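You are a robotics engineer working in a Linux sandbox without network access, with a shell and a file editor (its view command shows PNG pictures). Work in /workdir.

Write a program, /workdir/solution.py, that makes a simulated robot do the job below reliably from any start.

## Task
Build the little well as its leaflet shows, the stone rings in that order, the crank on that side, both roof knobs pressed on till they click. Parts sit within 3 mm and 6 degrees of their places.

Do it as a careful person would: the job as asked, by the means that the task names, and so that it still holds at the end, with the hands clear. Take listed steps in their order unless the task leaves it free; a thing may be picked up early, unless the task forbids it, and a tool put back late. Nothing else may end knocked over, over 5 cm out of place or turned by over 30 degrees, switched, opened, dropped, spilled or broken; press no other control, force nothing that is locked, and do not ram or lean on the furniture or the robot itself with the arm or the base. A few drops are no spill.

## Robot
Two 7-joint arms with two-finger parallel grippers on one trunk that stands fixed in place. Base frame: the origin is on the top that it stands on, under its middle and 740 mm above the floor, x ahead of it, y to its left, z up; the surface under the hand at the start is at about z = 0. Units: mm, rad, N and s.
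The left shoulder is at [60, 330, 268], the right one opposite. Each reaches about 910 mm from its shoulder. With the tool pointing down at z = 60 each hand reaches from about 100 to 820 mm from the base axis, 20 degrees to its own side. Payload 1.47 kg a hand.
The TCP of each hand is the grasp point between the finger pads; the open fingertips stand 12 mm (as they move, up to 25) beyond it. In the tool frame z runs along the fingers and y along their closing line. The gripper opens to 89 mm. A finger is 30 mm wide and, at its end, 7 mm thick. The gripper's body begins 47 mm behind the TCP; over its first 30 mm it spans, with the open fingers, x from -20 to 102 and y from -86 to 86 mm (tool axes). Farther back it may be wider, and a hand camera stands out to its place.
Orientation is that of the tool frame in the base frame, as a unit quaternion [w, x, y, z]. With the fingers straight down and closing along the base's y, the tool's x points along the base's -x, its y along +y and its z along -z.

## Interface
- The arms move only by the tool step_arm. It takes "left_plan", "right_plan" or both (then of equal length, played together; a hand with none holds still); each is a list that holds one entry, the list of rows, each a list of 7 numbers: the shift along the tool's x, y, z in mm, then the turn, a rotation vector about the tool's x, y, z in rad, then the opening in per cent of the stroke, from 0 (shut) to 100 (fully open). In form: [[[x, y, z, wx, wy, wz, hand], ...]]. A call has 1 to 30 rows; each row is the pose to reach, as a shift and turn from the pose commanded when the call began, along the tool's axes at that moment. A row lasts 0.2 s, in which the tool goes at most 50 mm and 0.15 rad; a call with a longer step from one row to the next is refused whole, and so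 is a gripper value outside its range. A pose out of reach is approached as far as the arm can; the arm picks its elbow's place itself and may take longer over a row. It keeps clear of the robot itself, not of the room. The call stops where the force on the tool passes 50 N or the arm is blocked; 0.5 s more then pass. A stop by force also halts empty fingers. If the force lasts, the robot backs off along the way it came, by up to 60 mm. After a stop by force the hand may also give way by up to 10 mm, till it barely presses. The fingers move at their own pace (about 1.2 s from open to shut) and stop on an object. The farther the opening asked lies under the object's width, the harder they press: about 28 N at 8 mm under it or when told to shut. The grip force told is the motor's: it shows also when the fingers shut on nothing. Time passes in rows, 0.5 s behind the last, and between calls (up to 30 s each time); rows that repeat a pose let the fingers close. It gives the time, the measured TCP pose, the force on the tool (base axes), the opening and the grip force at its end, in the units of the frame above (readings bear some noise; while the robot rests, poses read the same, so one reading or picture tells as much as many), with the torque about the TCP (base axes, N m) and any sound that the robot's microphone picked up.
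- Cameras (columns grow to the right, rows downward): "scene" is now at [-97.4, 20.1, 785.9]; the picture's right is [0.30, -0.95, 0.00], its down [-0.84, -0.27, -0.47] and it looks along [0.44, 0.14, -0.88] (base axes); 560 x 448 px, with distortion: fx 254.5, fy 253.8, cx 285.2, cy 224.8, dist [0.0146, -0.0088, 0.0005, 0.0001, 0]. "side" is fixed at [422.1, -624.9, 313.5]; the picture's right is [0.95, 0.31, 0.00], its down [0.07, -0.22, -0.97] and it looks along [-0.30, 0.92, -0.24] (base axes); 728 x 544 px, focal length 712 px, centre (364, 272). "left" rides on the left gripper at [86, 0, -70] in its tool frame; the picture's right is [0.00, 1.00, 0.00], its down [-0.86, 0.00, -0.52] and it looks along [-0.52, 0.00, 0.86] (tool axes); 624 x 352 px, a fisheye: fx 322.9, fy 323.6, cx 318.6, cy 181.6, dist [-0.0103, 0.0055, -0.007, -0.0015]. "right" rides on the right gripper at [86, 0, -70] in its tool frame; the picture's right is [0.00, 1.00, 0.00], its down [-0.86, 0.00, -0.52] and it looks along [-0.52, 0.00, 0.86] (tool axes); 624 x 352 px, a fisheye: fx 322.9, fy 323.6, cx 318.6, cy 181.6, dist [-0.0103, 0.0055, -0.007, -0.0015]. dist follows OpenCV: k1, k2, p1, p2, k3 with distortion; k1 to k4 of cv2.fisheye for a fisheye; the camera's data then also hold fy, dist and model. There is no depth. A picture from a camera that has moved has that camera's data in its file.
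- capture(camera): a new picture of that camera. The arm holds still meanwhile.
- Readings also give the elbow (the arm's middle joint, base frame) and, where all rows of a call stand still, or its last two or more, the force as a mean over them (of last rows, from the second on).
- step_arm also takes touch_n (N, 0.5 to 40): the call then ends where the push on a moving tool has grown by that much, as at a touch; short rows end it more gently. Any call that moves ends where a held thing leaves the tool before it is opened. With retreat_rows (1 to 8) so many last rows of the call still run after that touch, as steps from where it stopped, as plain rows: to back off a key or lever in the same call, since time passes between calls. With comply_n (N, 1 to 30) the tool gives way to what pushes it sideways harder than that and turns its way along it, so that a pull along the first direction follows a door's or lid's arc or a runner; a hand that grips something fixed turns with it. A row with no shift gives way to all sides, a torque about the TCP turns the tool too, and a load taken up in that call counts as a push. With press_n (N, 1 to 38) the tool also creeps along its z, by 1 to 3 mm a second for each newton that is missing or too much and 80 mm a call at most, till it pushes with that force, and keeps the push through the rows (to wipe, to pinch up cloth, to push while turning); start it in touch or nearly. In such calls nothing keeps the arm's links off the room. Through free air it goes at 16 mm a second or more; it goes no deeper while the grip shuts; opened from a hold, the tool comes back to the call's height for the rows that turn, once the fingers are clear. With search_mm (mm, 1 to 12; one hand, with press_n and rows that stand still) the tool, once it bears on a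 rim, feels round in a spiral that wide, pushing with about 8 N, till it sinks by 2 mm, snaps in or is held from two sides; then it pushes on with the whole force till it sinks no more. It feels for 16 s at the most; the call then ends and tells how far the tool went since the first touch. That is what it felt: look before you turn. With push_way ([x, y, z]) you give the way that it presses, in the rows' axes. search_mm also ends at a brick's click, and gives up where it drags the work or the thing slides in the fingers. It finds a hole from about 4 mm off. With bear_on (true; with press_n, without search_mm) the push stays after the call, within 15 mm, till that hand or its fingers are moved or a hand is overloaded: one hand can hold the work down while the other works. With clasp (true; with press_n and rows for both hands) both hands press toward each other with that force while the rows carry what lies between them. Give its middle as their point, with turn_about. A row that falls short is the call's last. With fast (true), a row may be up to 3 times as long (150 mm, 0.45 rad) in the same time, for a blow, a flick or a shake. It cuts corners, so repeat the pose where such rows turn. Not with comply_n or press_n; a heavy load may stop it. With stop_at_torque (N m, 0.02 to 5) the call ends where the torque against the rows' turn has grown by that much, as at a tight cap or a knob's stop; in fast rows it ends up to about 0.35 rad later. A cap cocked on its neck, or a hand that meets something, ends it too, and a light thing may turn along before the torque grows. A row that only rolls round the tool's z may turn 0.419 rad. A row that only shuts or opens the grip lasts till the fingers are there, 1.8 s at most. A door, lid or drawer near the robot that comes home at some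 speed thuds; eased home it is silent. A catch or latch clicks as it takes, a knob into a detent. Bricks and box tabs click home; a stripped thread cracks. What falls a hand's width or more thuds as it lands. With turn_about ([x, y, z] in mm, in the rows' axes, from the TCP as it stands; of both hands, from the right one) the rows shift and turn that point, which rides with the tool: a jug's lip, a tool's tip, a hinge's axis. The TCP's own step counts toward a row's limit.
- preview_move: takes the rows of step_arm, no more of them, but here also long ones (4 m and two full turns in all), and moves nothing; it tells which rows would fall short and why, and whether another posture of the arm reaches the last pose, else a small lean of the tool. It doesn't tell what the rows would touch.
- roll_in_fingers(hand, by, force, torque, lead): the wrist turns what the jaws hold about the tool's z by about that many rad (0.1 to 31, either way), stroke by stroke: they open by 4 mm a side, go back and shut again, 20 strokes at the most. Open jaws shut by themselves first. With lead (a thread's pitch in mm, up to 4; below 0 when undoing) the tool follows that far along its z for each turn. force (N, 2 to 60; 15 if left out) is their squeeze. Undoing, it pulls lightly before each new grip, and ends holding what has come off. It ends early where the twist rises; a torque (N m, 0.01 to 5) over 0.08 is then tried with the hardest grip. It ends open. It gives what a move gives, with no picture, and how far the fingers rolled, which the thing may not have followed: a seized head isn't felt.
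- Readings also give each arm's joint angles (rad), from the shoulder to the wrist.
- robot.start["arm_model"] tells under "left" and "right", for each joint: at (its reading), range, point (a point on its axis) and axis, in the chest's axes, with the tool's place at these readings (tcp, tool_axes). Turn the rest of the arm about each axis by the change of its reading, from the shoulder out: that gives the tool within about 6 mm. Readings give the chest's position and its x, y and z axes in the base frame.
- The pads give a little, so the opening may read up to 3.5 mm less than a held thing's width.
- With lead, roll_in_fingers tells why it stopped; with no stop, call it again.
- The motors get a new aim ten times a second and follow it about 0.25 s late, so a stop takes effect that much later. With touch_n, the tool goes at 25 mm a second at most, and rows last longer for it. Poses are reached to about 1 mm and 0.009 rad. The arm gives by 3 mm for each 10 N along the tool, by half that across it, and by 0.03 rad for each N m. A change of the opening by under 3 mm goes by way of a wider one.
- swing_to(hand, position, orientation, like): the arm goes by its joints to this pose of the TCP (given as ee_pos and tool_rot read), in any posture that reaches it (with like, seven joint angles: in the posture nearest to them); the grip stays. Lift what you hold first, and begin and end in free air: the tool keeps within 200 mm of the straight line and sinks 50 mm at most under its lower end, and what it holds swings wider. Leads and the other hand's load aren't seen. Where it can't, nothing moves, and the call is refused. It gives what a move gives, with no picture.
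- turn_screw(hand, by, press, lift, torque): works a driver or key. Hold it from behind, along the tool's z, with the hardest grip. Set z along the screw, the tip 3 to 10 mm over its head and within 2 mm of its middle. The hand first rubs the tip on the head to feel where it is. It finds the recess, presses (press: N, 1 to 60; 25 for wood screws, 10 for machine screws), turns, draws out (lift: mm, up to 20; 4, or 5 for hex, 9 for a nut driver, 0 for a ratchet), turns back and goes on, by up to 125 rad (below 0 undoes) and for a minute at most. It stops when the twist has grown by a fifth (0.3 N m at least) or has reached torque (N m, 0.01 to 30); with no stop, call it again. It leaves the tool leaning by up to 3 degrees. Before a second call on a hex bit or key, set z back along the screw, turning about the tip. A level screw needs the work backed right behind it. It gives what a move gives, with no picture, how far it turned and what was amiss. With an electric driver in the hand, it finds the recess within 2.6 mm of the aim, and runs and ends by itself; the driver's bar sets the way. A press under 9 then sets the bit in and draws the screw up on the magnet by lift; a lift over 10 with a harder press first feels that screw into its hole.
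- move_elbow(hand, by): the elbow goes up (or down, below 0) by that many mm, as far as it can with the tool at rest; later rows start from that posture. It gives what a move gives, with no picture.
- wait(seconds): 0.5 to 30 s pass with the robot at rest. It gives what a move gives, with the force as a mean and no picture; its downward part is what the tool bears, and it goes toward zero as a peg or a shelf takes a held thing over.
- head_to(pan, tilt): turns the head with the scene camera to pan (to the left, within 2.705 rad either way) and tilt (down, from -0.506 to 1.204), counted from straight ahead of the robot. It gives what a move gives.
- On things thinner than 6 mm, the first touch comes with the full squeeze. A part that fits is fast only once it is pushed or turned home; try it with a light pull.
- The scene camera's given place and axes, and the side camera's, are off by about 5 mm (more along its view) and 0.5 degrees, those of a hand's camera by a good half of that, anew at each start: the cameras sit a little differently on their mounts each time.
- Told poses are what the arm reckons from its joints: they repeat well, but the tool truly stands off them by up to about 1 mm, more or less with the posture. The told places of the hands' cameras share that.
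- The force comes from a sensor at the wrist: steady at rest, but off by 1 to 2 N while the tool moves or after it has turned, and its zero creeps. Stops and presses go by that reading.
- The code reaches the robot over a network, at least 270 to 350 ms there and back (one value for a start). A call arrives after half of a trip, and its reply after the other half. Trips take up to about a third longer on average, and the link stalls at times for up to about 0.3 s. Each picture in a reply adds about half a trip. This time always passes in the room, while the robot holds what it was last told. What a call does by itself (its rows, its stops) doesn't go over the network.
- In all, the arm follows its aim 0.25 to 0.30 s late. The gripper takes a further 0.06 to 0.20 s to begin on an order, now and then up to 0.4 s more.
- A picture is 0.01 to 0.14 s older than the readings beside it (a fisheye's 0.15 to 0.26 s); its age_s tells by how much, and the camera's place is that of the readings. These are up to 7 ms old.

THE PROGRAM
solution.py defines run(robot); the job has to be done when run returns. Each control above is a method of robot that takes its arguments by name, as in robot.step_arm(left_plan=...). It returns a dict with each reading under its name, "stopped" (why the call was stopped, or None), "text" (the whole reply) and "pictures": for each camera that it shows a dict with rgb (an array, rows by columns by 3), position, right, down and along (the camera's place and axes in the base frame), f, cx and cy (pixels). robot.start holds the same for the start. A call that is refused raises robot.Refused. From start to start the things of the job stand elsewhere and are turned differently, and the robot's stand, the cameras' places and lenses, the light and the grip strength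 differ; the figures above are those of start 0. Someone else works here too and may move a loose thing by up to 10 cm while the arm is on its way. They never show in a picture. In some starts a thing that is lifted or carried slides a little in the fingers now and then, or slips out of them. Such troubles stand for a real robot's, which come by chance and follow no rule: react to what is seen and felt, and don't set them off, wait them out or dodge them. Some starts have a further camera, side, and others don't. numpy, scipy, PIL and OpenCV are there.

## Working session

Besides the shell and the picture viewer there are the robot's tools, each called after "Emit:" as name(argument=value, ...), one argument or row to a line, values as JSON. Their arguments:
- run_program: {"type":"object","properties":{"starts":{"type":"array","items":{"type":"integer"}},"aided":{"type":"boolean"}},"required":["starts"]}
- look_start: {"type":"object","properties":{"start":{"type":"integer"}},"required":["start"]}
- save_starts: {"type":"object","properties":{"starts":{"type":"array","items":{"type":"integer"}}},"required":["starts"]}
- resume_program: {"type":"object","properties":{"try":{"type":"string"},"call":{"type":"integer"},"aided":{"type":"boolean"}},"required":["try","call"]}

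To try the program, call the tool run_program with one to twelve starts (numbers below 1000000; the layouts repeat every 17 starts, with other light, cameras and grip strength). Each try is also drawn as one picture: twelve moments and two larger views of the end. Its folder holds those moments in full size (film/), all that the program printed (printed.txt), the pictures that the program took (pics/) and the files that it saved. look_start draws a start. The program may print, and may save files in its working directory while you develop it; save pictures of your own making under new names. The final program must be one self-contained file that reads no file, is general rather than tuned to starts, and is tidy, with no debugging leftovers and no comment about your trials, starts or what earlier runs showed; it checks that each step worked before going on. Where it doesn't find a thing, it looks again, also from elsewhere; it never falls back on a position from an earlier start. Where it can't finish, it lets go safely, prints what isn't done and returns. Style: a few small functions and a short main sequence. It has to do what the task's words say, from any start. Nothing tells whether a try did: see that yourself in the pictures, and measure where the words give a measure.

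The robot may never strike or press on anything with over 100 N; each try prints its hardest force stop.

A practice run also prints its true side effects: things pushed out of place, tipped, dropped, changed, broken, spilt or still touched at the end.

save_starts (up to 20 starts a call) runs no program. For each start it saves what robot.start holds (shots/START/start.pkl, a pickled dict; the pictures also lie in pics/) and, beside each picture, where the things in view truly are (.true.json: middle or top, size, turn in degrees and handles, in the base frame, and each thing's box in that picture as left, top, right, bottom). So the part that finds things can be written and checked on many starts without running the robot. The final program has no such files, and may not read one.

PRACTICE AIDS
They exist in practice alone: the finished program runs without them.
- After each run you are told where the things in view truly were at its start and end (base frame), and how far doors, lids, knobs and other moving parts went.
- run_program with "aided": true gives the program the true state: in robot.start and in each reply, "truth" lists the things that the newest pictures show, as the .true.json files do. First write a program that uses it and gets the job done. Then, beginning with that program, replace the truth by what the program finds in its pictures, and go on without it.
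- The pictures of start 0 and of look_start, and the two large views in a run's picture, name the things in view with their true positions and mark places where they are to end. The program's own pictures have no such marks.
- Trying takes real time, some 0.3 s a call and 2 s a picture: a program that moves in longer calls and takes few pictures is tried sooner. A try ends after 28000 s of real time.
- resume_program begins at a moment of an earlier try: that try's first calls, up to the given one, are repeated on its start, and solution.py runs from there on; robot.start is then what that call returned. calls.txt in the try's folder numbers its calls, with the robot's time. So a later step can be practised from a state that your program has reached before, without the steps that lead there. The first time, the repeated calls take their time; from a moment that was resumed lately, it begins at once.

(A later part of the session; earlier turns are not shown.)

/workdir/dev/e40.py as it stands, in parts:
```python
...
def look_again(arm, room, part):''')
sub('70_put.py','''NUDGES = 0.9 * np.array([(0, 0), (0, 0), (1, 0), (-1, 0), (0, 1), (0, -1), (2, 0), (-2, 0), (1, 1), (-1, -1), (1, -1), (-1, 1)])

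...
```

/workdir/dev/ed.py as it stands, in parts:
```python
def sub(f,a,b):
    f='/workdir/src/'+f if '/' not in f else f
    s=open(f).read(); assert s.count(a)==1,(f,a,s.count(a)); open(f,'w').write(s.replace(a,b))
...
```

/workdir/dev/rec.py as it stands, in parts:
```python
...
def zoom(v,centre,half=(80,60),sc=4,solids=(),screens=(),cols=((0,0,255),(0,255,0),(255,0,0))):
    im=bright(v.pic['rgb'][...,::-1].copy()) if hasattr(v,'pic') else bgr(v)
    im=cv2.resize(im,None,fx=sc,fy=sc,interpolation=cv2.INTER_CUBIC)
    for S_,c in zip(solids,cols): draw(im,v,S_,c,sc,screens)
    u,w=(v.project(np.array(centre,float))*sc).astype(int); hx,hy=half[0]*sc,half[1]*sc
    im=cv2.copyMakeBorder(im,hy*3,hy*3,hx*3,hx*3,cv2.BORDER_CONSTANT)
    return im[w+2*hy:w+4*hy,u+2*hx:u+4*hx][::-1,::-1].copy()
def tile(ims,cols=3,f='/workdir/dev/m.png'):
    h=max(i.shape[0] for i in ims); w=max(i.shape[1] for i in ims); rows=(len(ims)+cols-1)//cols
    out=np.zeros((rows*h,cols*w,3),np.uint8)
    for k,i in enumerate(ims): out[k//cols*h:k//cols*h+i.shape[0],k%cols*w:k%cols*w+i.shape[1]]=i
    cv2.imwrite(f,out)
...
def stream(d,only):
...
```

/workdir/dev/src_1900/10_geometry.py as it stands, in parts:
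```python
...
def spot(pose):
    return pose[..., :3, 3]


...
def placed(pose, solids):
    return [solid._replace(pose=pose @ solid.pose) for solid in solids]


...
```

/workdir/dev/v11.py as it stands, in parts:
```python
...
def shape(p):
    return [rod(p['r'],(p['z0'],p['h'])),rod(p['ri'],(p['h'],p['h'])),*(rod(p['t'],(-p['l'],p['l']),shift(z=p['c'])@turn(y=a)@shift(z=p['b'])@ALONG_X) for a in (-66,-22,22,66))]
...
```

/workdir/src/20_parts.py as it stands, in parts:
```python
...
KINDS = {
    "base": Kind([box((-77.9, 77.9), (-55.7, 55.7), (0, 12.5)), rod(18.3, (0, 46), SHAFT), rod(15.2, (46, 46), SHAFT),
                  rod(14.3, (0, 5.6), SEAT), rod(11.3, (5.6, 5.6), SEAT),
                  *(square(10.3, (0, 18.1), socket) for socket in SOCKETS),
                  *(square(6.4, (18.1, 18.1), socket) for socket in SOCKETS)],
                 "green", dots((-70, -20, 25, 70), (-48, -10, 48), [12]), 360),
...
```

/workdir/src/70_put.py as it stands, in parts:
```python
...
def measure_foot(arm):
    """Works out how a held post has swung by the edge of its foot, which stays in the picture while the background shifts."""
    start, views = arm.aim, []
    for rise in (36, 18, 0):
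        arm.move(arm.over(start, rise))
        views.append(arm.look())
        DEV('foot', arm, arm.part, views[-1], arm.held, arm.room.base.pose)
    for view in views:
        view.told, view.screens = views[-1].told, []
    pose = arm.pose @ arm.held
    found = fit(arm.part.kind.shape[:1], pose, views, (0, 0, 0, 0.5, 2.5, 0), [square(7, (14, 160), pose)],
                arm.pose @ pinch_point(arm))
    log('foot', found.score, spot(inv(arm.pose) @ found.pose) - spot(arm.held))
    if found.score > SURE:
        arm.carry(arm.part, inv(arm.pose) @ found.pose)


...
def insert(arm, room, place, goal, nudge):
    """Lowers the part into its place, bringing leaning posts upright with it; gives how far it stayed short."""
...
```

View /workdir/dev/m.png

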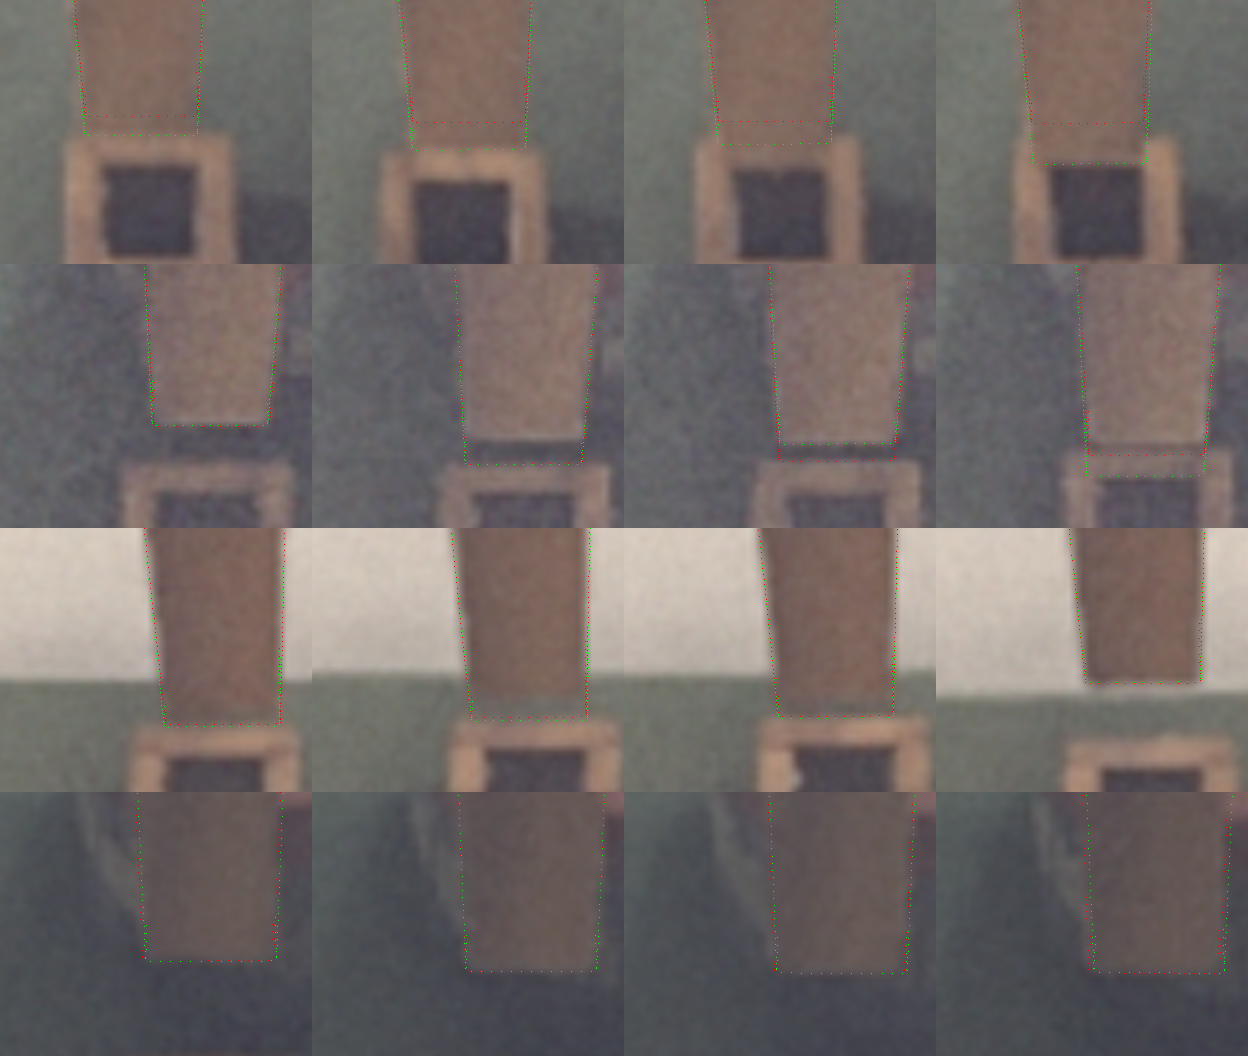

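```bash
cd /workdir; export OMP_NUM_THREADS=1 OPENBLAS_NUM_THREADS=1
python3 - <<'P'
import sys; sys.path.insert(0,'/workdir/dev')
from ed import *
sub('70_put.py','for rise in (36, 18, 0):','for rise in (45, 30, 15):')
P
./build.sh dev/log.py; sleep 240; cat dev/dry_1900.txt | cut -c1-170
```

```text
== layout 2
   grey ring [grey ring lean 0 c 5] swings 3 room 36 cpu 9.3
   cream ring [post lean 0 c 54] [set down post [266. -40.] tilt 0] [cream ring lean 24 c 59] swings 5 room 22 cpu 9.1
   grey ring [grey ring lean 0 c 2] swings 2 room 67 cpu 7.0
   red ring [red ring lean 0 c 4] swings 3 room 53 cpu 6.9
   pail [pail lean 8 c 12] swings 2 room 28 cpu 2.1
   post [post lean 0 c 3] swings 3 room 34 cpu 2.3
   post [post lean 0 c 2] swings 3 room 29 cpu 2.2
   windlass [windlass lean 0 c 2] swings 4 room 45 cpu 3.2
   beam [beam lean 0 c 3] swings 4 room 26 cpu 3.4
   roof [knob lean 8 c 65] [set down knob [346. -40.] tilt 0] [roof lean 0 c 4] swings 6 room 27 cpu 9.3
   knob [knob lean 8 c 6] swings 3 room 59 cpu 9.3
   knob [knob lean 8 c 7] swings 2 room 59 cpu 10.4
== layout 0
   grey ring [grey ring lean 0 c 4] swings 2 room 40 cpu 8.2
   cream ring [cream ring lean 32 c 64] swings 4 room 40 cpu 6.5
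   grey ring [grey ring lean 24 c 45] swings 3 room 31 cpu 5.9
   red ring [red ring lean 0 c 3] swings 2 room 27 cpu 7.6
   pail [pail lean 16 c 17] swings 2 room 46 cpu 2.1
   post [post lean 0 c 5] swings 5 room 25 cpu 3.0
   post [post lean 24 c 19] swings 4 room 23 cpu 2.1
   windlass [windlass lean 0 c 2] swings 4 room 28 cpu 3.3
   beam [beam lean 0 c 4] swings 3 room 32 cpu 3.6
   roof [roof lean 8 c 8] swings 4 room 33 cpu 3.2
   knob [knob lean 8 c 6] swings 4 room 58 cpu 12.1
   knob [knob lean 8 c 8] swings 4 room 45 cpu 8.5
== layout 3
   grey ring [grey ring lean 0 c 6] swings 3 room 40 cpu 8.0
   cream ring [cream ring lean 0 c 2] swings 2 room 28 cpu 6.8
   grey ring [grey ring lean 8 c 19] swings 3 room 38 cpu 5.2
   red ring [red ring lean 0 c 4] swings 2 room 50 cpu 6.5
   pail [pail lean 16 c 18] swings 2 room 46 cpu 2.1
   post [post lean 0 c 5] swings 5 room 25 cpu 2.8
   post [post lean 24 c 19] swings 3 room 32 cpu 2.0
   windlass [windlass lean 0 c 4] swings 4 room 28 cpu 2.9
   beam [beam lean 32 c 33] swings 4 room 26 cpu 3.4
   roof [roof lean 0 c 4] swings 4 room 32 cpu 2.6
   knob [knob lean 8 c 9] swings 2 room 55 cpu 11.3
   knob [knob lean 16 c 17] swings 4 room 23 cpu 8.6
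== layout 6
   grey ring [grey ring lean 0 c 7] swings 3 room 40 cpu 9.6
   cream ring [cream ring lean 0 c 6] swings 3 room 29 cpu 5.7
   grey ring [grey ring lean 0 c 3] swings 2 room 28 cpu 6.8
   red ring [red ring lean 0 c 4] swings 2 room 26 cpu 7.0
   pail [pail lean 16 c 17] swings 2 room 46 cpu 2.3
   post [post lean 0 c 5] swings 5 room 25 cpu 3.1
   post [post lean 24 c 19] swings 3 room 32 cpu 2.1
   windlass [windlass lean 0 c 4] swings 4 room 28 cpu 3.5
   beam [beam lean 0 c 2] swings 4 room 32 cpu 3.3
   roof [roof lean 0 c 2] swings 4 room 33 cpu 2.7
   knob [knob lean 8 c 8] swings 4 room 35 cpu 12.5
```

Emit:
run_program(
  starts=[221,222,223,224,226,227,228,230,231,234,235,237],
)

```text
start 221: the program ran to its end; ended at 833 s after 429 calls; force stops 0; side effects: none; picture: runs/040_start221/film.png
truly, at the start (base frame, mm): grey stone ring middle [373.0, -25.0, 6.0], turned 173.0 degrees; cream stone ring middle [77.0, 188.0, 6.0], turned -173.0 degrees; grey stone ring middle [67.0, 102.0, 6.0], turned -135.0 degrees; red stone ring middle [233.0, -111.0, 6.0], turned 172.0 degrees; well post middle [196.0, 310.0, 84.0], turned 178.0 degrees; well post middle [256.0, 308.0, 84.0], turned 178.0 degrees; windlass middle [357.0, 243.0, 6.0], turned -116.0 degrees; tie beam middle [433.0, 152.0, 5.0], turned 91.0 degrees; well roof middle [273.0, 395.0, 18.0], turned 168.0 degrees; toy pail middle [178.0, -6.0, 17.0], turned -168.0 degrees; roof knob middle [114.0, -41.0, 9.0], turned 174.0 degrees; roof knob middle [392.0, 130.0, 9.0], turned 166.0 degrees; well leaflet middle [574.0, 80.0, 133.0], turned -93.0 degrees; burner cap middle [406.0, -235.0, 7.0], turned 90.0 degrees; well base middle [236.0, 150.0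, 30.0], turned -90.0 degrees; post block middle [226.0, 303.0, 12.0], turned 88.0 degrees
truly, at the end (base frame, mm): grey stone ring middle [244.0, 149.0, 20.0], turned -156.0 degrees; cream stone ring middle [245.0, 150.0, 32.0], turned -19.0 degrees; grey stone ring middle [245.0, 150.0, 44.0], turned -105.0 degrees; red stone ring middle [245.0, 150.0, 56.0], turned -143.0 degrees; well post middle [250.0, 202.0, 92.0], turned -90.0 degrees; well post middle [250.0, 98.0, 92.0], turned -90.0 degrees; windlass middle [250.0, 139.0, 94.0], turned -90.0 degrees; tie beam middle [257.0, 150.0, 131.0], turned 90.0 degrees; well roof middle [256.0, 151.0, 146.0], turned 90.0 degrees; toy pail middle [205.0, 194.0, 31.0], turned -91.0 degrees; roof knob middle [256.0, 98.0, 173.0], turned -126.0 degrees; roof knob middle [256.0, 202.0, 173.0], turned 76.0 degrees; gas ring middle [296.0, -490.0, 42.0], turned -90.0 degrees; burner crown middle [406.0, -325.0, 11.0], turned -20.0 degrees; pan support middle [251.0, -275.0, 25.0], turned 92.0 degrees; post block middle [226.0, 303.0, 12.0], turned 88.0 degrees
Trying anew: the cream ring didn't go in

start 222: the program ran to its end; ended at 890 s after 464 calls; force stops 0; side effects: none; picture: runs/040_start222/film.png
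truly, at the start (base frame, mm): grey stone ring middle [268.0, 329.0, 6.0], turned 140.0 degrees; cream stone ring middle [81.0, 432.0, 6.0], turned -7.0 degrees; grey stone ring middle [398.0, 460.0, 6.0], turned -6.0 degrees; red stone ring middle [126.0, 646.0, 6.0], turned -107.0 degrees; well post middle [271.0, 723.0, 84.0], turned 176.0 degrees; well post middle [331.0, 719.0, 84.0], turned 176.0 degrees; windlass middle [429.0, 578.0, 6.0], turned -62.0 degrees; tie beam middle [257.0, 842.0, 5.0], turned 13.0 degrees; well roof middle [419.0, 812.0, 18.0], turned 8.0 degrees; toy pail middle [384.0, 322.0, 17.0], turned -105.0 degrees; roof knob middle [431.0, 704.0, 9.0], turned 125.0 degrees; roof knob middle [500.0, 475.0, 9.0], turned 139.0 degrees; gas ring middle [346.0, -40.0, 42.0], turned -90.0 degrees; burner crown middle [456.0, 125.0, 11.0], turned -20.0 degrees; pan support middle [301.0, 175.0, 25.0], turned 92.0 degrees; gas ring leaflet middle [630.0, -40.0, 133.0], turned -90.0 degrees
truly, at the end (base frame, mm): grey stone ring middle [294.0, 600.0, 44.0], turned -160.0 degrees; cream stone ring middle [295.0, 600.0, 32.0], turned -69.0 degrees; grey stone ring middle [293.0, 600.0, 20.0], turned -7.0 degrees; red stone ring middle [294.0, 600.0, 56.0], turned -137.0 degrees; well post middle [299.0, 548.0, 92.0], turned -90.0 degrees; well post middle [300.0, 652.0, 92.0], turned -90.0 degrees; windlass middle [299.0, 589.0, 94.0], turned -90.0 degrees; tie beam middle [306.0, 600.0, 131.0], turned -91.0 degrees; well roof middle [306.0, 600.0, 146.0], turned 89.0 degrees; toy pail middle [254.0, 644.0, 31.0], turned 90.0 degrees; roof knob middle [306.0, 652.0, 173.0], turned -131.0 degrees; roof knob middle [305.0, 548.0, 173.0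], turned 169.0 degrees; tall peg middle [370.0, -443.0, 62.0], turned 90.0 degrees; tall peg middle [282.0, -443.0, 62.0], turned 90.0 degrees; short peg middle [326.0, -443.0, 41.0], turned 90.0 degrees; short peg middle [414.0, -443.0, 41.0], turned 90.0 degrees

start 223: the program ran to its end; ended at 881 s after 508 calls; force stops 0; side effects: none; picture: runs/040_start223/film.png
truly, at the start (base frame, mm): grey stone ring middle [376.0, 60.0, 6.0], turned -15.0 degrees; cream stone ring middle [170.0, 302.0, 6.0], turned -48.0 degrees; grey stone ring middle [413.0, -27.0, 6.0], turned 144.0 degrees; red stone ring middle [174.0, 96.0, 6.0], turned -31.0 degrees; well post middle [268.0, 327.0, 84.0], turned -171.0 degrees; well post middle [328.0, 336.0, 84.0], turned -171.0 degrees; windlass middle [442.0, 204.0, 6.0], turned -96.0 degrees; tie beam middle [451.0, 362.0, 5.0], turned -177.0 degrees; well roof middle [419.0, 452.0, 18.0], turned 14.0 degrees; toy pail middle [491.0, 49.0, 17.0], turned 3.0 degrees; roof knob middle [482.0, -22.0, 9.0], turned 129.0 degrees; roof knob middle [372.0, 194.0, 9.0], turned 6.0 degrees; post block middle [299.0, 325.0, 12.0], turned 99.0 degrees; well leaflet middle [630.0, 200.0, 133.0], turned -90.0 degrees; well base middle [286.0, 200.0, 30.0], turned -90.0 degrees; burner cap middle [456.0, -185.0, 7.0], turned 90.0 degrees
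truly, at the end (base frame, mm): grey stone ring middle [295.0, 201.0, 20.0], turned 15.0 degrees; cream stone ring middle [294.0, 200.0, 32.0], turned -48.0 degrees; grey stone ring middle [294.0, 200.0, 44.0], turned 173.0 degrees; red stone ring middle [294.0, 200.0, 56.0], turned -1.0 degrees; well post middle [300.0, 252.0, 92.0], turned -90.0 degrees; well post middle [300.0, 148.0, 92.0], turned -90.0 degrees; windlass middle [300.0, 188.0, 94.0], turned -90.0 degrees; tie beam middle [307.0, 199.0, 131.0], turned 90.0 degrees; well roof middle [306.0, 200.0, 146.0], turned -90.0 degrees; toy pail middle [254.0, 244.0, 31.0], turned 91.0 degrees; roof knob middle [306.0, 148.0, 173.0], turned 159.0 degrees; roof knob middle [306.0, 252.0, 173.0], turned 112.0 degrees; gas ring middle [346.0, -440.0, 42.0], turned -90.0 degrees; post block middle [299.0, 325.0, 12.0], turned 99.0 degrees; well base middle [286.0, 200.0, 30.0], turned -90.0 degrees; pan support middle [301.0, -225.0, 25.0], turned 92.0 degrees

start 224: the program ran to its end; ended at 716 s after 376 calls; force stops 0; side effects: none; picture: runs/040_start224/film.png
truly, at the start (base frame, mm): grey stone ring middle [278.0, -135.0, 6.0], turned -48.0 degrees; cream stone ring middle [263.0, -24.0, 6.0], turned 38.0 degrees; grey stone ring middle [103.0, 43.0, 6.0], turned 83.0 degrees; red stone ring middle [116.0, -133.0, 6.0], turned -90.0 degrees; well post middle [200.0, 332.0, 84.0], turned 173.0 degrees; well post middle [260.0, 325.0, 84.0], turned 173.0 degrees; windlass middle [380.0, 72.0, 6.0], turned -77.0 degrees; tie beam middle [181.0, 399.0, 5.0], turned 0.0 degrees; well roof middle [391.0, 324.0, 18.0], turned -102.0 degrees; toy pail middle [425.0,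 -41.0, 17.0], turned -54.0 degrees; roof knob middle [126.0, 121.0, 9.0], turned -34.0 degrees; roof knob middle [475.0, -133.0, 9.0], turned -55.0 degrees; well leaflet middle [568.0, 146.0, 133.0], turned -87.0 degrees; burner cap middle [406.0, -235.0, 7.0], turned 90.0 degrees; burner crown middle [406.0, -325.0, 11.0], turned -20.0 degrees; well base middle [236.0, 150.0, 30.0], turned -90.0 degrees
truly, at the end (base frame, mm): grey stone ring middle [244.0, 151.0, 20.0], turned -2.0 degrees; cream stone ring middle [244.0, 150.0, 32.0], turned 69.0 degrees; grey stone ring middle [245.0, 150.0, 44.0], turned 107.0 degrees; red stone ring middle [244.0, 150.0, 56.0], turned -30.0 degrees; well post middle [250.0, 202.0, 92.0], turned -90.0 degrees; well post middle [250.0, 98.0, 92.0], turned -90.0 degrees; windlass middle [250.0, 140.0, 94.0], turned -90.0 degrees; tie beam middle [257.0, 149.0, 131.0], turned -90.0 degrees; well roof middle [256.0, 150.0, 146.0], turned -90.0 degrees; toy pail middle [204.0, 195.0, 31.0], turned 90.0 degrees; roof knob middle [256.0, 98.0, 173.0], turned -49.0 degrees; roof knob middle [256.0, 202.0, 173.0], turned 50.0 degrees; gas ring middle [296.0, -490.0, 42.0], turned -90.0 degrees; burner crown middle [406.0, -325.0, 11.0], turned -20.0 degrees; pan support middle [251.0, -275.0, 25.0], turned 92.0 degrees; post block middle [229.0, 323.0, 12.0], turned 83.0 degrees

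start 226: the program ran to its end; ended at 871 s after 429 calls; force stops 0; side effects: none; picture: runs/040_start226/film.png
truly, at the start (base frame, mm): grey stone ring middle [491.0, -50.0, 6.0], turned 48.0 degrees; cream stone ring middle [160.0, 348.0, 6.0], turned 8.0 degrees; grey stone ring middle [423.0, 337.0, 6.0], turned 42.0 degrees; red stone ring middle [187.0, 40.0, 6.0], turned -28.0 degrees; well post middle [271.0, 352.0, 84.0], turned -171.0 degrees; well post middle [331.0, 361.0, 84.0], turned -171.0 degrees; windlass middle [437.0, 114.0, 6.0], turned -90.0 degrees; tie beam middle [380.0, 218.0, 5.0], turned 87.0 degrees; well roof middle [371.0, 461.0, 18.0], turned -29.0 degrees; toy pail middle [290.0, 56.0, 17.0], turned -83.0 degrees; roof knob middle [330.0, 63.0, 9.0], turned 178.0 degrees; roof knob middle [344.0, 10.0, 9.0], turned 54.0 degrees; well leaflet middle [592.0, 288.0, 133.0], turned -86.0 degrees; post block middle [302.0, 350.0, 12.0], turned 99.0 degrees; well base middle [286.0, 200.0, 30.0], turned -90.0 degrees; burner cap middle [456.0, -185.0, 7.0], turned 90.0 degrees
truly, at the end (base frame, mm): grey stone ring middle [295.0, 200.0, 20.0], turned 63.0 degrees; cream stone ring middle [294.0, 201.0, 32.0], turned 24.0 degrees; grey stone ring middle [294.0, 200.0, 44.0], turned 14.0 degrees; red stone ring middle [294.0, 199.0, 56.0], turned 2.0 degrees; well post middle [300.0, 148.0, 92.0], turned -90.0 degrees; well post middle [300.0, 252.0, 92.0], turned -90.0 degrees; windlass middle [300.0, 188.0, 94.0], turned -90.0 degrees; tie beam middle [307.0, 200.0, 131.0], turned 90.0 degrees; well roof middle [305.0, 199.0, 146.0], turned -90.0 degrees; toy pail middle [254.0, 244.0, 31.0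], turned 90.0 degrees; roof knob middle [306.0, 148.0, 173.0], turned -136.0 degrees; roof knob middle [306.0, 252.0, 173.0], turned -6.0 degrees; gas ring middle [346.0, -440.0, 42.0], turned -90.0 degrees; post block middle [302.0, 350.0, 12.0], turned 99.0 degrees; well base middle [286.0, 200.0, 30.0], turned -90.0 degrees; pan support middle [301.0, -225.0, 25.0], turned 92.0 degrees
Trying anew: the pail doesn't sit right

start 227: the program ran to its end; ended at 745 s after 384 calls; force stops 0; side effects: none; picture: runs/040_start227/film.png
truly, at the start (base frame, mm): grey stone ring middle [194.0, -45.0, 6.0], turned 20.0 degrees; cream stone ring middle [122.0, 42.0, 6.0], turned 27.0 degrees; grey stone ring middle [310.0, -25.0, 6.0], turned 81.0 degrees; red stone ring middle [328.0, -111.0, 6.0], turned -36.0 degrees; well post middle [202.0, 336.0, 84.0], turned -174.0 degrees; well post middle [262.0, 342.0, 84.0], turned -174.0 degrees; windlass middle [435.0, 150.0, 6.0], turned -80.0 degrees; tie beam middle [363.0, 171.0, 5.0], turned -73.0 degrees; well roof middle [381.0, 331.0, 18.0], turned -96.0 degrees; toy pail middle [198.0, -112.0, 17.0], turned 94.0 degrees; roof knob middle [66.0, -102.0, 9.0], turned 84.0 degrees; roof knob middle [452.0, -90.0, 9.0], turned 109.0 degrees; well leaflet middle [581.0, 141.0, 133.0], turned -92.0 degrees; burner cap middle [406.0, -235.0, 7.0], turned 90.0 degrees; burner crown middle [406.0, -325.0, 11.0], turned -20.0 degrees; well base middle [236.0, 150.0, 30.0], turned -90.0 degrees
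truly, at the end (base frame, mm): grey stone ring middle [245.0, 149.0, 44.0], turned 64.0 degrees; cream stone ring middle [245.0, 149.0, 32.0], turned 59.0 degrees; grey stone ring middle [244.0, 150.0, 20.0], turned -38.0 degrees; red stone ring middle [244.0, 149.0, 56.0], turned 10.0 degrees; well post middle [250.0, 202.0, 92.0], turned -90.0 degrees; well post middle [250.0, 98.0, 92.0], turned -90.0 degrees; windlass middle [250.0, 138.0, 94.0], turned -90.0 degrees; tie beam middle [257.0, 150.0, 131.0], turned -90.0 degrees; well roof middle [256.0, 150.0, 146.0], turned -90.0 degrees; toy pail middle [204.0, 195.0, 31.0], turned 91.0 degrees; roof knob middle [256.0, 98.0, 173.0], turned 130.0 degrees; roof knob middle [256.0, 202.0, 173.0], turned 34.0 degrees; gas ring middle [296.0, -490.0, 42.0], turned -90.0 degrees; burner crown middle [406.0, -325.0, 11.0], turned -20.0 degrees; pan support middle [251.0, -275.0, 25.0], turned 92.0 degrees; post block middle [232.0, 333.0, 12.0], turned 96.0 degrees

start 228: the program ran to its end; ended at 955 s after 534 calls; force stops 0; side effects: none; picture: runs/040_start228/film.png
truly, at the start (base frame, mm): grey stone ring middle [290.0, -53.0, 6.0], turned 5.0 degrees; cream stone ring middle [97.0, 123.0, 6.0], turned -33.0 degrees; grey stone ring middle [338.0, 138.0, 6.0], turned -91.0 degrees; red stone ring middle [120.0, -113.0, 6.0], turned 173.0 degrees; well post middle [177.0, 277.0, 84.0], turned -179.0 degrees; well post middle [237.0, 278.0, 84.0], turned -179.0 degrees; windlass middle [396.0, 144.0, 6.0], turned -90.0 degrees; tie beam middle [447.0, 160.0, 5.0], turned 88.0 degrees; well roof middle [267.0, 383.0, 18.0], turned 20.0 degrees; toy pail middle [436.0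, -53.0, 17.0], turned 63.0 degrees; roof knob middle [337.0, 31.0, 9.0], turned -166.0 degrees; roof knob middle [378.0, -16.0, 9.0], turned 145.0 degrees; burner cap middle [406.0, -235.0, 7.0], turned 90.0 degrees; well leaflet middle [580.0, 150.0, 133.0], turned -90.0 degrees; burner crown middle [406.0, -325.0, 11.0], turned -20.0 degrees; pan support middle [251.0, -275.0, 25.0], turned 92.0 degrees
truly, at the end (base frame, mm): grey stone ring middle [245.0, 150.0, 20.0], turned -85.0 degrees; cream stone ring middle [245.0, 150.0, 32.0], turned -62.0 degrees; grey stone ring middle [244.0, 150.0, 44.0], turned -76.0 degrees; red stone ring middle [244.0, 150.0, 56.0], turned -127.0 degrees; well post middle [250.0, 202.0, 92.0], turned -90.0 degrees; well post middle [250.0, 98.0, 92.0], turned -90.0 degrees; windlass middle [251.0, 139.0, 94.0], turned -90.0 degrees; tie beam middle [257.0, 151.0, 131.0], turned 90.0 degrees; well roof middle [257.0, 149.0, 146.0], turned -90.0 degrees; toy pail middle [204.0, 195.0, 31.0], turned -91.0 degrees; roof knob middle [256.0, 98.0, 173.0], turned -166.0 degrees; roof knob middle [256.0, 202.0, 173.0], turned -110.0 degrees; gas ring middle [296.0, -490.0, 42.0], turned -90.0 degrees; burner crown middle [406.0, -325.0, 11.0], turned -20.0 degrees; pan support middle [251.0, -275.0, 25.0], turned 92.0 degrees; post block middle [207.0, 271.0, 12.0], turned 91.0 degrees

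start 230: the program ran to its end; ended at 1275 s after 637 calls; force stops 0; side effects: none; picture: runs/040_start230/film.png
truly, at the start (base frame, mm): grey stone ring middle [386.0, -2.0, 6.0], turned 102.0 degrees; cream stone ring middle [121.0, 8.0, 6.0], turned -17.0 degrees; grey stone ring middle [298.0, 19.0, 6.0], turned -71.0 degrees; red stone ring middle [216.0, -83.0, 6.0], turned 117.0 degrees; well post middle [200.0, 313.0, 84.0], turned -178.0 degrees; well post middle [260.0, 315.0, 84.0], turned -178.0 degrees; windlass middle [396.0, 144.0, 6.0], turned -90.0 degrees; tie beam middle [325.0, 239.0, 5.0], turned 89.0 degrees; well roof middle [375.0, 387.0, 18.0], turned -164.0 degrees; toy pail middle [413.0, 267.0, 17.0], turned 82.0 degrees; roof knob middle [138.0, 66.0, 9.0], turned 52.0 degrees; roof knob middle [154.0, -142.0, 9.0], turned -77.0 degrees; well leaflet middle [575.0, 156.0, 133.0], turned -91.0 degrees; burner cap middle [406.0, -235.0, 7.0], turned 90.0 degrees; post block middle [231.0, 308.0, 12.0], turned 92.0 degrees; well base middle [236.0, 150.0, 30.0], turned -90.0 degrees
truly, at the end (base frame, mm): grey stone ring middle [245.0, 150.0, 20.0], turned 132.0 degrees; cream stone ring middle [244.0, 150.0, 32.0], turned -32.0 degrees; grey stone ring middle [245.0, 150.0, 44.0], turned -6.0 degrees; red stone ring middle [245.0, 149.0, 56.0], turned 163.0 degrees; well post middle [250.0, 202.0, 92.0], turned -90.0 degrees; well post middle [250.0, 98.0, 92.0], turned -90.0 degrees; windlass middle [250.0, 139.0, 94.0], turned -90.0 degrees; tie beam middle [257.0, 150.0, 131.0], turned 90.0 degrees; well roof middle [257.0, 150.0, 146.0], turned -90.0 degrees; toy pail middle [204.0, 194.0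, 31.0], turned -91.0 degrees; roof knob middle [256.0, 98.0, 173.0], turned -23.0 degrees; roof knob middle [256.0, 202.0, 173.0], turned 10.0 degrees; gas ring middle [296.0, -490.0, 42.0], turned -90.0 degrees; burner crown middle [406.0, -325.0, 11.0], turned -20.0 degrees; pan support middle [251.0, -275.0, 25.0], turned 92.0 degrees; post block middle [231.0, 308.0, 12.0], turned 92.0 degrees
Trying anew: the grey ring slipped out of the fingers
Trying anew: the grey ring slipped out of the fingers
Trying anew: the roof slipped out of the fingers
Trying anew: the roof didn't go in
Trying anew: the roof slipped out of the fingers

start 231: the program ran to its end; ended at 813 s after 427 calls; force stops 0; side effects: none; picture: runs/040_start231/film.png
truly, at the start (base frame, mm): grey stone ring middle [465.0, 11.0, 6.0], turned -56.0 degrees; cream stone ring middle [120.0, 94.0, 6.0], turned -15.0 degrees; grey stone ring middle [276.0, 40.0, 6.0], turned -65.0 degrees; red stone ring middle [329.0, -62.0, 6.0], turned -82.0 degrees; well post middle [196.0, 372.0, 84.0], turned -177.0 degrees; well post middle [256.0, 375.0, 84.0], turned -177.0 degrees; windlass middle [449.0, 208.0, 6.0], turned -89.0 degrees; tie beam middle [502.0, 178.0, 5.0], turned -86.0 degrees; well roof middle [358.0, 382.0, 18.0], turned 86.0 degrees; toy pail middle [411.0, 104.0, 17.0], turned -141.0 degrees; roof knob middle [196.0, -12.0, 9.0], turned 93.0 degrees; roof knob middle [385.0, 284.0, 9.0], turned -148.0 degrees; burner cap middle [456.0, -185.0, 7.0], turned 90.0 degrees; pan support middle [301.0, -225.0, 25.0], turned 92.0 degrees; well base middle [286.0, 200.0, 30.0], turned -90.0 degrees; post block middle [226.0, 368.0, 12.0], turned 93.0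 degrees
truly, at the end (base frame, mm): grey stone ring middle [295.0, 200.0, 20.0], turned -39.0 degrees; cream stone ring middle [293.0, 200.0, 32.0], turned 35.0 degrees; grey stone ring middle [295.0, 200.0, 44.0], turned -31.0 degrees; red stone ring middle [294.0, 201.0, 56.0], turned -37.0 degrees; well post middle [300.0, 252.0, 92.0], turned -90.0 degrees; well post middle [300.0, 148.0, 92.0], turned -90.0 degrees; windlass middle [300.0, 188.0, 94.0], turned -90.0 degrees; tie beam middle [306.0, 200.0, 131.0], turned -91.0 degrees; well roof middle [307.0, 200.0, 146.0], turned 90.0 degrees; toy pail middle [253.0, 245.0, 31.0], turned -90.0 degrees; roof knob middle [306.0, 252.0, 173.0], turned 48.0 degrees; roof knob middle [306.0, 148.0, 173.0], turned 167.0 degrees; gas ring middle [346.0, -440.0, 42.0], turned -90.0 degrees; well base middle [286.0, 200.0, 30.0], turned -90.0 degrees; pan support middle [301.0, -225.0, 25.0], turned 92.0 degrees; post block middle [226.0, 368.0, 12.0], turned 93.0 degrees
Trying anew: touched something on the way to the grey ring

start 234: the program ran to its end; ended at 900 s after 514 calls; force stops 0; side effects: none; picture: runs/040_start234/film.png
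truly, at the start (base frame, mm): grey stone ring middle [268.0, -70.0, 6.0], turned -19.0 degrees; cream stone ring middle [98.0, 155.0, 6.0], turned -177.0 degrees; grey stone ring middle [164.0, 367.0, 6.0], turned 66.0 degrees; red stone ring middle [339.0, 42.0, 6.0], turned 70.0 degrees; well post middle [237.0, 334.0, 84.0], turned 178.0 degrees; well post middle [297.0, 332.0, 84.0], turned 178.0 degrees; windlass middle [445.0, 132.0, 6.0], turned -89.0 degrees; tie beam middle [498.0, 326.0, 5.0], turned -81.0 degrees; well roof middle [352.0, 444.0, 18.0], turned 120.0 degrees; toy pail middle [385.0, 133.0, 17.0], turned -86.0 degrees; roof knob middle [379.0, 287.0, 9.0], turned 117.0 degrees; roof knob middle [480.0, -81.0, 9.0], turned -99.0 degrees; burner cap middle [456.0, -185.0, 7.0], turned 90.0 degrees; burner crown middle [456.0, -275.0, 11.0], turned -20.0 degrees; well leaflet middle [636.0, 161.0, 133.0], turned -90.0 degrees; pan support middle [301.0, -225.0, 25.0], turned 92.0 degrees
truly, at the end (base frame, mm): grey stone ring middle [294.0, 200.0, 20.0], turned 27.0 degrees; cream stone ring middle [294.0, 200.0, 32.0], turned -161.0 degrees; grey stone ring middle [294.0, 200.0, 44.0], turned 81.0 degrees; red stone ring middle [294.0, 200.0, 56.0], turned 86.0 degrees; well post middle [300.0, 148.0, 92.0], turned -90.0 degrees; well post middle [300.0, 252.0, 92.0], turned -90.0 degrees; windlass middle [300.0, 188.0, 94.0], turned -90.0 degrees; tie beam middle [307.0, 200.0, 131.0], turned -90.0 degrees; well roof middle [307.0, 199.0, 146.0], turned 90.0 degrees; toy pail middle [254.0, 245.0, 31.0], turned 90.0 degrees; roof knob middle [306.0, 148.0, 173.0], turned 72.0 degrees; roof knob middle [306.0, 252.0, 173.0], turned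 22.0 degrees; gas ring middle [346.0, -440.0, 42.0], turned -90.0 degrees; post block middle [267.0, 327.0, 12.0], turned 88.0 degrees; well base middle [286.0, 200.0, 30.0], turned -90.0 degrees; pan support middle [301.0, -225.0, 25.0], turned 92.0 degrees

start 235: the program ran to its end; ended at 742 s after 390 calls; force stops 0; side effects: none; picture: runs/040_start235/film.png
truly, at the start (base frame, mm): grey stone ring middle [465.0, 32.0, 6.0], turned -82.0 degrees; cream stone ring middle [137.0, 255.0, 6.0], turned -91.0 degrees; grey stone ring middle [130.0, 29.0, 6.0], turned -55.0 degrees; red stone ring middle [244.0, 93.0, 6.0], turned -176.0 degrees; well post middle [207.0, 385.0, 84.0], turned -149.0 degrees; well post middle [259.0, 416.0, 84.0], turned -149.0 degrees; windlass middle [466.0, 278.0, 6.0], turned -85.0 degrees; tie beam middle [480.0, 494.0, 5.0], turned 73.0 degrees; well roof middle [378.0, 485.0, 18.0], turned -100.0 degrees; toy pail middle [406.0, 90.0, 17.0], turned 100.0 degrees; roof knob middle [278.0, -7.0, 9.0], turned 48.0 degrees; roof knob middle [410.0, 194.0, 9.0], turned 89.0 degrees; post block middle [236.0, 395.0, 12.0], turned 121.0 degrees; well leaflet middle [631.0, 231.0, 133.0], turned -91.0 degrees; burner cap middle [456.0, -135.0, 7.0], turned 90.0 degrees; well base middle [286.0, 250.0, 30.0], turned -90.0 degrees
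truly, at the end (base frame, mm): grey stone ring middle [294.0, 250.0, 20.0], turned -68.0 degrees; cream stone ring middle [293.0, 250.0, 32.0], turned -32.0 degrees; grey stone ring middle [294.0, 250.0, 44.0], turned 5.0 degrees; red stone ring middle [294.0, 249.0, 56.0], turned -147.0 degrees; well post middle [300.0, 302.0, 92.0], turned -90.0 degrees; well post middle [300.0, 198.0, 92.0], turned -90.0 degrees; windlass middle [300.0, 240.0, 94.0], turned -90.0 degrees; tie beam middle [307.0, 249.0, 131.0], turned 90.0 degrees; well roof middle [306.0, 250.0, 146.0], turned -90.0 degrees; toy pail middle [254.0, 295.0, 31.0], turned 90.0 degrees; roof knob middle [306.0, 302.0, 173.0], turned 168.0 degrees; roof knob middle [306.0, 198.0, 173.0], turned 134.0 degrees; gas ring middle [346.0, -390.0, 42.0], turned -90.0 degrees; well base middle [286.0, 250.0, 30.0], turned -90.0 degrees; post block middle [236.0, 395.0, 12.0], turned 120.0 degrees; burner crown middle [456.0, -225.0, 11.0], turned -20.0 degrees

start 237: the program ran to its end; ended at 823 s after 420 calls; force stops 0; side effects: none; picture: runs/040_start237/film.png
truly, at the start (base frame, mm): grey stone ring middle [115.0, -79.0, 6.0], turned 16.0 degrees; cream stone ring middle [223.0, -10.0, 6.0], turned 158.0 degrees; grey stone ring middle [434.0, -11.0, 6.0], turned 148.0 degrees; red stone ring middle [115.0, 154.0, 6.0], turned 77.0 degrees; well post middle [245.0, 320.0, 84.0], turned 148.0 degrees; well post middle [295.0, 288.0, 84.0], turned 148.0 degrees; windlass middle [372.0, 189.0, 6.0], turned -86.0 degrees; tie beam middle [453.0, 158.0, 5.0], turned 88.0 degrees; well roof middle [396.0, 353.0, 18.0], turned -87.0 degrees; toy pail middle [482.0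, -118.0, 17.0], turned 69.0 degrees; roof knob middle [319.0, -13.0, 9.0], turned -67.0 degrees; roof knob middle [323.0, 178.0, 9.0], turned 128.0 degrees; post block middle [267.0, 298.0, 12.0], turned 58.0 degrees; well leaflet middle [586.0, 155.0, 133.0], turned -91.0 degrees; well base middle [236.0, 150.0, 30.0], turned -90.0 degrees; burner cap middle [406.0, -235.0, 7.0], turned 90.0 degrees
truly, at the end (base frame, mm): grey stone ring middle [244.0, 150.0, 44.0], turned 81.0 degrees; cream stone ring middle [244.0, 149.0, 32.0], turned -165.0 degrees; grey stone ring middle [244.0, 149.0, 20.0], turned 59.0 degrees; red stone ring middle [245.0, 151.0, 56.0], turned 0.0 degrees; well post middle [250.0, 202.0, 92.0], turned -90.0 degrees; well post middle [250.0, 98.0, 92.0], turned -90.0 degrees; windlass middle [251.0, 140.0, 94.0], turned -90.0 degrees; tie beam middle [257.0, 150.0, 131.0], turned 90.0 degrees; well roof middle [257.0, 150.0, 146.0], turned -90.0 degrees; toy pail middle [204.0, 195.0, 31.0], turned -90.0 degrees; roof knob middle [256.0, 98.0, 173.0], turned -22.0 degrees; roof knob middle [256.0, 202.0, 173.0], turned 53.0 degrees; gas ring middle [296.0, -490.0, 42.0], turned -90.0 degrees; post block middle [267.0, 298.0, 12.0], turned 58.0 degrees; burner crown middle [406.0, -325.0, 11.0], turned -20.0 degrees; pan support middle [251.0, -275.0, 25.0], turned 92.0 degrees
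Trying anew: touched something on the way to the cream ring
```

```bash
cd /workdir; grep -c . dev/dry_1900.txt; grep -n "FAILED\|!!\|Trying\|Traceback" dev/dry_1900.txt; for d in runs/040_*; do echo "== $d"; grep -E "TEXT|TROUBLE|FAILED|pressed|^lean|STOP|DEVIATION|refused|set down|drag|SLID" $d/log.txt | cut -c1-150 | sed 's/  TEXT //' | tr '\n' '|' | cut -c1-1500; echo; echo -n "inserts per step: "; awk '/== STEP/{if(n!="")printf "%s ", n; n=0} /^insert/{n++} END{print n}' $d/log.txt; done
```

```text
221
== runs/040_start221
hold firm 0.11 [ 1.33 -0.12 -0.74] slid 0.52 [ 0.43 -0.84 12.7 ] SLID|hold firm 0.48 [-0.7  -0.99  0.72] slid 0.63 [ 0.88 -2.5   2.59] SLID|TROUBLE the cream ring didn't go in 186.00 [245.3 156.2 101.2]|set down cream ring [336.3  -51.08   8.06] tilt 0.00 96.42|heard: snap|heard: snap|lean 3 0.44|

inserts per step: 1 3 1 1 1 1 2 1 1 1 1 1
== runs/040_start222
heard: snap|heard: snap|lean 3 0.83|

inserts per step: 1 1 1 1 1 4 4 1 1 1 1 1
== runs/040_start223
set down knob [346.16 -40.65  -0.5 ] tilt 0.00 12.70|heard: snap|heard: snap|lean 3 0.72|

inserts per step: 1 1 1 1 1 1 11 1 1 1 1 1
== runs/040_start224
hold firm 0.43 [ 1.66  0.06 -1.53] slid 0.57 [2.39 2.13 0.26] SLID|hold firm 0.36 [ 1.22  1.08 -0.67] slid 0.53 [0.22 5.61 0.4 ] SLID|hold firm 0.17 [ 0.99  0.87 -0.08] slid 0.38 [-2.01 -1.62 -0.13] SLID|heard: snap|heard: snap|lean 3 0.71|

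inserts per step: 1 1 1 1 1 1 1 1 1 1 1 1
== runs/040_start226
set down post [265.43 -39.44   0.  ] tilt 0.00 17.11|TROUBLE the pail doesn't sit right 376.10 [253.1 243.9  98.4]|heard: snap|pressed 0 12 [ 1.64 -0.88  0.87] 1|heard: snap|pressed 1 12 [1.14 0.31 0.73] 2|lean 3 0.91|

inserts per step: 1 1 1 1 1 1 1 1 1 1 1 1
== runs/040_start227
heard: snap|heard: snap|lean 3 0.86|

inserts per step: 1 1 1 1 1 2 1 1 1 1 1 1
== runs/040_start228
heard: snap|heard: snap|lean 3 1.24|

inserts per step: 1 1 1 1 1 12 3 1 1 1 1 1
== runs/040_start230
  STOP swing_to stopped (left hand): the held thing left the tool; the commanded pose is now the measured one opening 0.00|TROUBLE the grey ring slipped out of the fingers 233.00 [271.6  76.8 127.6]|  STOP step_arm stopped in row 5 (left hand): the held thing left the tool; the commanded pose is now the measured one opening 0.00|TROUBLE the grey ring slipped out of the fingers 286.40 [288.9  38.6  95.9]|hold firm 0.48 [0.96 0.59 1.2 ] slid 0.71 [-0.61  3.4  -1.01] SLID|  STOP swing_to stopped (left hand): the held thing left the tool; the commanded pose is now the measured one opening 0.00|TROUBLE the roof slipped out of the fingers 680.00 [257.8 150.1 235.8]|set down roof [ 286.67 -106.73   25.97] tilt 73.00 26.77|TROUBLE the roof didn't go in 1004.60 [247.3 145.6 230. ]|set down roof [296.51 -90.09  -0.98] tilt 0.00 18.85|TROUBLE the roof slipped out of the fingers 1043.00 [296.  -90.3 124.9]|heard: snap|heard: snap|lean 3 0.93|

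inserts per step: 1 1 1 1 1 1 1 1 1 19 1 1
== runs/040_start231
TROUBLE touched something on the way to the grey ring 108.50 [464.3   9.2  31.1]|heard: snap|heard: snap|lean 3 0.81|

inserts per step: 1 1 1 1 2 4 1 1 1 1 1 1
== runs/040_start234
set down post [245.89 -42.15   0.  ] tilt 0.00 16.52|heard: snap|heard: snap|lean 3 0.78|

inserts per step: 1 1 1 1 2 10 2 1 1 1 1 1
== runs/040_start235
heard: snap|heard: snap|lean 3 0.74|

inserts per step: 1 1 1 1 1 2 1 1 1 1 1 1
== runs/040_start237
TROUBLE touched something on the way to the cream ring 164.70 [223.7  -9.7  31.6]|hold firm 0.17 [ 2.03 -0.11  2.02] slid 0.42 [ 3.58  4.44 -0.24] SLID|set down knob [236.59 -88.34  -0.5 ] tilt 0.00 14.10|heard: snap|heard: snap|lean 3 1.32|

inserts per step: 1 1 1 2 1 1 1 1 1 1 2 1
```

```bash
cd /workdir; for p in "223 6" "228 5" "234 5" "222 5"; do set -- $p; echo "== $p"; awk -v k=$2 '/== STEP/{on=($3==k)} on' runs/040_start$1/log.txt | grep -E "^(hold post|foot|insert|base|between|shut)" | cut -c1-110; done
```

```text
== 223 6
hold post cost 4.68 ready True lean 0.00 [ -0.     0.   116.92]
between 0.61 of 0.52 0.65 [ 0.51 -0.09  0.54] hold [  0.    -0.   171.28]
shut 12.00 spin -0.00
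base 0.56 0.52 [0.5  1.26 0.04 0.64]
foot 0.47 [-0.26 -0.37 -0.  ]
insert [0. 0.] short 17.22 of 18 foot [0.05 0.17]
foot 0.45 [-1.9   0.01  0.  ]
insert [0. 0.] short 16.76 of 18 foot [0.09 0.09]
foot 0.45 [-2.39 -0.02  0.01]
insert [0.9 0. ] short 17.32 of 18 foot [ 0.38 -0.21]
foot 0.47 [-1.59 -0.15  0.  ]
insert [-0.9  0. ] short 18.06 of 18 foot [-0.37 -0.16]
foot 0.44 [-0.74  0.21 -0.  ]
insert [0.  0.9] short 18.08 of 18 foot [0.4  0.43]
foot 0.48 [-1.35  0.29  0.  ]
insert [ 0.  -0.9] short 17.72 of 18 foot [ 0.17 -0.16]
foot 0.43 [-2.47 -0.47  0.02]
insert [1.8 0. ] short 16.95 of 18 foot [-0.35 -0.48]
foot 0.15 [ 2.07 -0.4  -0.07]
insert [-1.8  0. ] short 18.04 of 18 foot [0.01 1.43]
foot 0.54 [-4.21  0.    0.02]
insert [0.9 0.9] short 17.78 of 18 foot [-0.35  0.06]
foot 0.47 [-1.4  -0.2  -0.01]
insert [-0.9 -0.9] short 18.31 of 18 foot [ 0.17 -0.45]
foot 0.54 [-3.47 -0.   -0.04]
insert [ 0.9 -0.9] short 0.50 of 18 foot [ 0.24 -0.3 ]
base 0.43 0.98 [-0.34 -0.71 -0.1  -0.59]
== 228 5
hold post cost 6.18 ready True lean 0.00 [ -0.     0.   116.92]
between 0.52 of 0.44 0.67 [ 0.76  0.88 -0.18] hold [  0.    -0.   179.05]
shut 12.00 spin 0.00
base 0.63 0.35 [-0.89  0.27 -0.01 -0.01]
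foot 0.88 [-0.74  0.31  0.  ]
insert [0. 0.] short 17.64 of 18 foot [ 0.53 -0.58]
foot 0.88 [-0.21 -0.35 -0.  ]
insert [0. 0.] short 18.44 of 18 foot [-0.71  0.62]
foot 0.82 [ 0.87 -0.1  -0.01]
insert [0.9 0. ] short 18.25 of 18 foot [0.11 0.47]
foot 0.83 [-0.93  0.    0.01]
insert [-0.9  0. ] short 17.54 of 18 foot [ 0.15 -1.34]
foot 0.89 [ 0.13 -0.32 -0.  ]
insert [0.  0.9] short 17.93 of 18 foot [-0.37 -0.1 ]
foot 0.83 [-0.04 -0.46 -0.  ]
insert [ 0.  -0.9] short 18.31 of 18 foot [0.76 0.66]
foot 0.84 [-0.29 -0.06  0.  ]
insert [1.8 0. ] short 18.21 of 18 foot [ 0.11 -0.15]
foot 0.84 [ 0.59  0.6  -0.01]
insert [-1.8  0. ] short 18.13 of 18 foot [ 1.32 -0.16]
foot 0.89 [ 0.23 -0.24 -0.  ]
insert [0.9 0.9] short 18.21 of 18 foot [ 0.34 -0.6 ]
foot 0.85 [-0.44  0.4   0.01]
insert [-0.9 -0.9] short 17.03 of 18 foot [-0.14 -0.65]
foot 0.86 [ 0.72  0.2  -0.01]
insert [ 0.9 -0.9] short 18.13 of 18 foot [ 0.45 -0.22]
foot 0.83 [ 0.07  0.21 -0.  ]
insert [-0.9  0.9] short 0.23 of 18 foot [-1.34  0.35]
base 0.53 0.62 [0.33 0.03 0.2  0.17]
== 234 5
hold post cost 2.51 ready True lean 0.00 [  0.     0.   116.92]
between 0.79 of 0.78 0.84 [ 0.1  -1.32  0.38] hold [ -0.     0.   -30.54]
shut 11.90 spin 0.00
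base 0.67 0.62 [-0.18 -1.1  -0.28  0.  ]
foot 0.51 [ 0.21 -0.52  0.  ]
insert [0. 0.] short 16.57 of 18 foot [-0.17  0.4 ]
foot 0.44 [ 0.24 -0.56 -0.  ]
insert [0. 0.] short 17.09 of 18 foot [0.34 0.22]
foot 0.56 [ 0.06 -0.17 -0.  ]
insert [0.9 0. ] short 17.81 of 18 foot [ 0.22 -0.31]
foot 0.56 [0.62 0.   0.  ]
insert [-0.9  0. ] short 16.80 of 18 foot [0.39 0.13]
foot 0.54 [-0.02  0.24  0.  ]
insert [0.  0.9] short 17.67 of 18 foot [-0.42  0.21]
foot 0.52 [-0.02  0.22  0.  ]
insert [ 0.  -0.9] short 16.24 of 18 foot [-0.09 -0.04]
foot 0.56 [-0.28 -0.42 -0.  ]
insert [1.8 0. ] short 17.61 of 18 foot [ 0.61 -0.16]
foot 0.59 [ 1.84 -0.42  0.02]
insert [-1.8  0. ] short 17.70 of 18 foot [-0.2  -0.76]
foot 0.56 [ 0.36 -0.25  0.  ]
insert [0.9 0.9] short 17.46 of 18 foot [-0.11  0.47]
foot 0.53 [ 0.29 -0.81 -0.  ]
insert [-0.9 -0.9] short -0.46 of 18 foot [ 1.2  -0.32]
base 0.56 1.16 [-0.36 -0.09 -0.33 -0.13]
== 222 5
hold post cost 2.48 ready True lean 0.00 [ -0.     0.   116.92]
between 0.65 of 0.44 0.28 [ 0.28 -0.2   0.29] hold [  -0.      0.   -175.75]
shut 12.00 spin 0.00
base 0.52 0.36 [-0.49  0.98  0.11 -0.22]
foot 0.64 [ 0.1  -0.09  0.  ]
insert [0. 0.] short 16.75 of 18 foot [0.13 0.14]
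foot 0.50 [ 2.44 -0.04  0.01]
insert [0. 0.] short 19.90 of 18 foot [-0.12  0.25]
foot 0.62 [-0.2   0.36  0.  ]
insert [0.9 0. ] short 18.20 of 18 foot [ 0.76 -0.41]
foot 0.63 [-0.17 -0.33 -0.  ]
insert [-0.9  0. ] short 1.07 of 18 foot [-0.77  0.03]
base 0.38 0.74 [ 0.19 -0.62  0.12  0.17]
```

```bash
cd /workdir/dev; export OMP_NUM_THREADS=1 OPENBLAS_NUM_THREADS=1; cat > a13.py <<'P'
from rec import *
ims=[]
for run,skip in (('040_start223',1),('040_start228',0),('040_start234',0)):
    vs=[v for v in stream(glob.glob('/workdir/runs/'+run)[0],['post']) if v.tag in('foot','down')]
    downs=[k for k,v in enumerate(vs) if v.tag=='down']
    for k in (downs[0],downs[1],downs[5]):
        held,base=vs[k].extra
        for v in (vs[k-3],vs[k-1],vs[k]):
            foot=spot(v.tool@held)
            ims.append(zoom(v,foot,(22,22),5,[placed(v.tool@held,KINDS['post'].shape[:1]),placed(base,KINDS['base'].shape[5:])]))
tile(ims,9)
P
python3 a13.py
```

```text
(no output)
```

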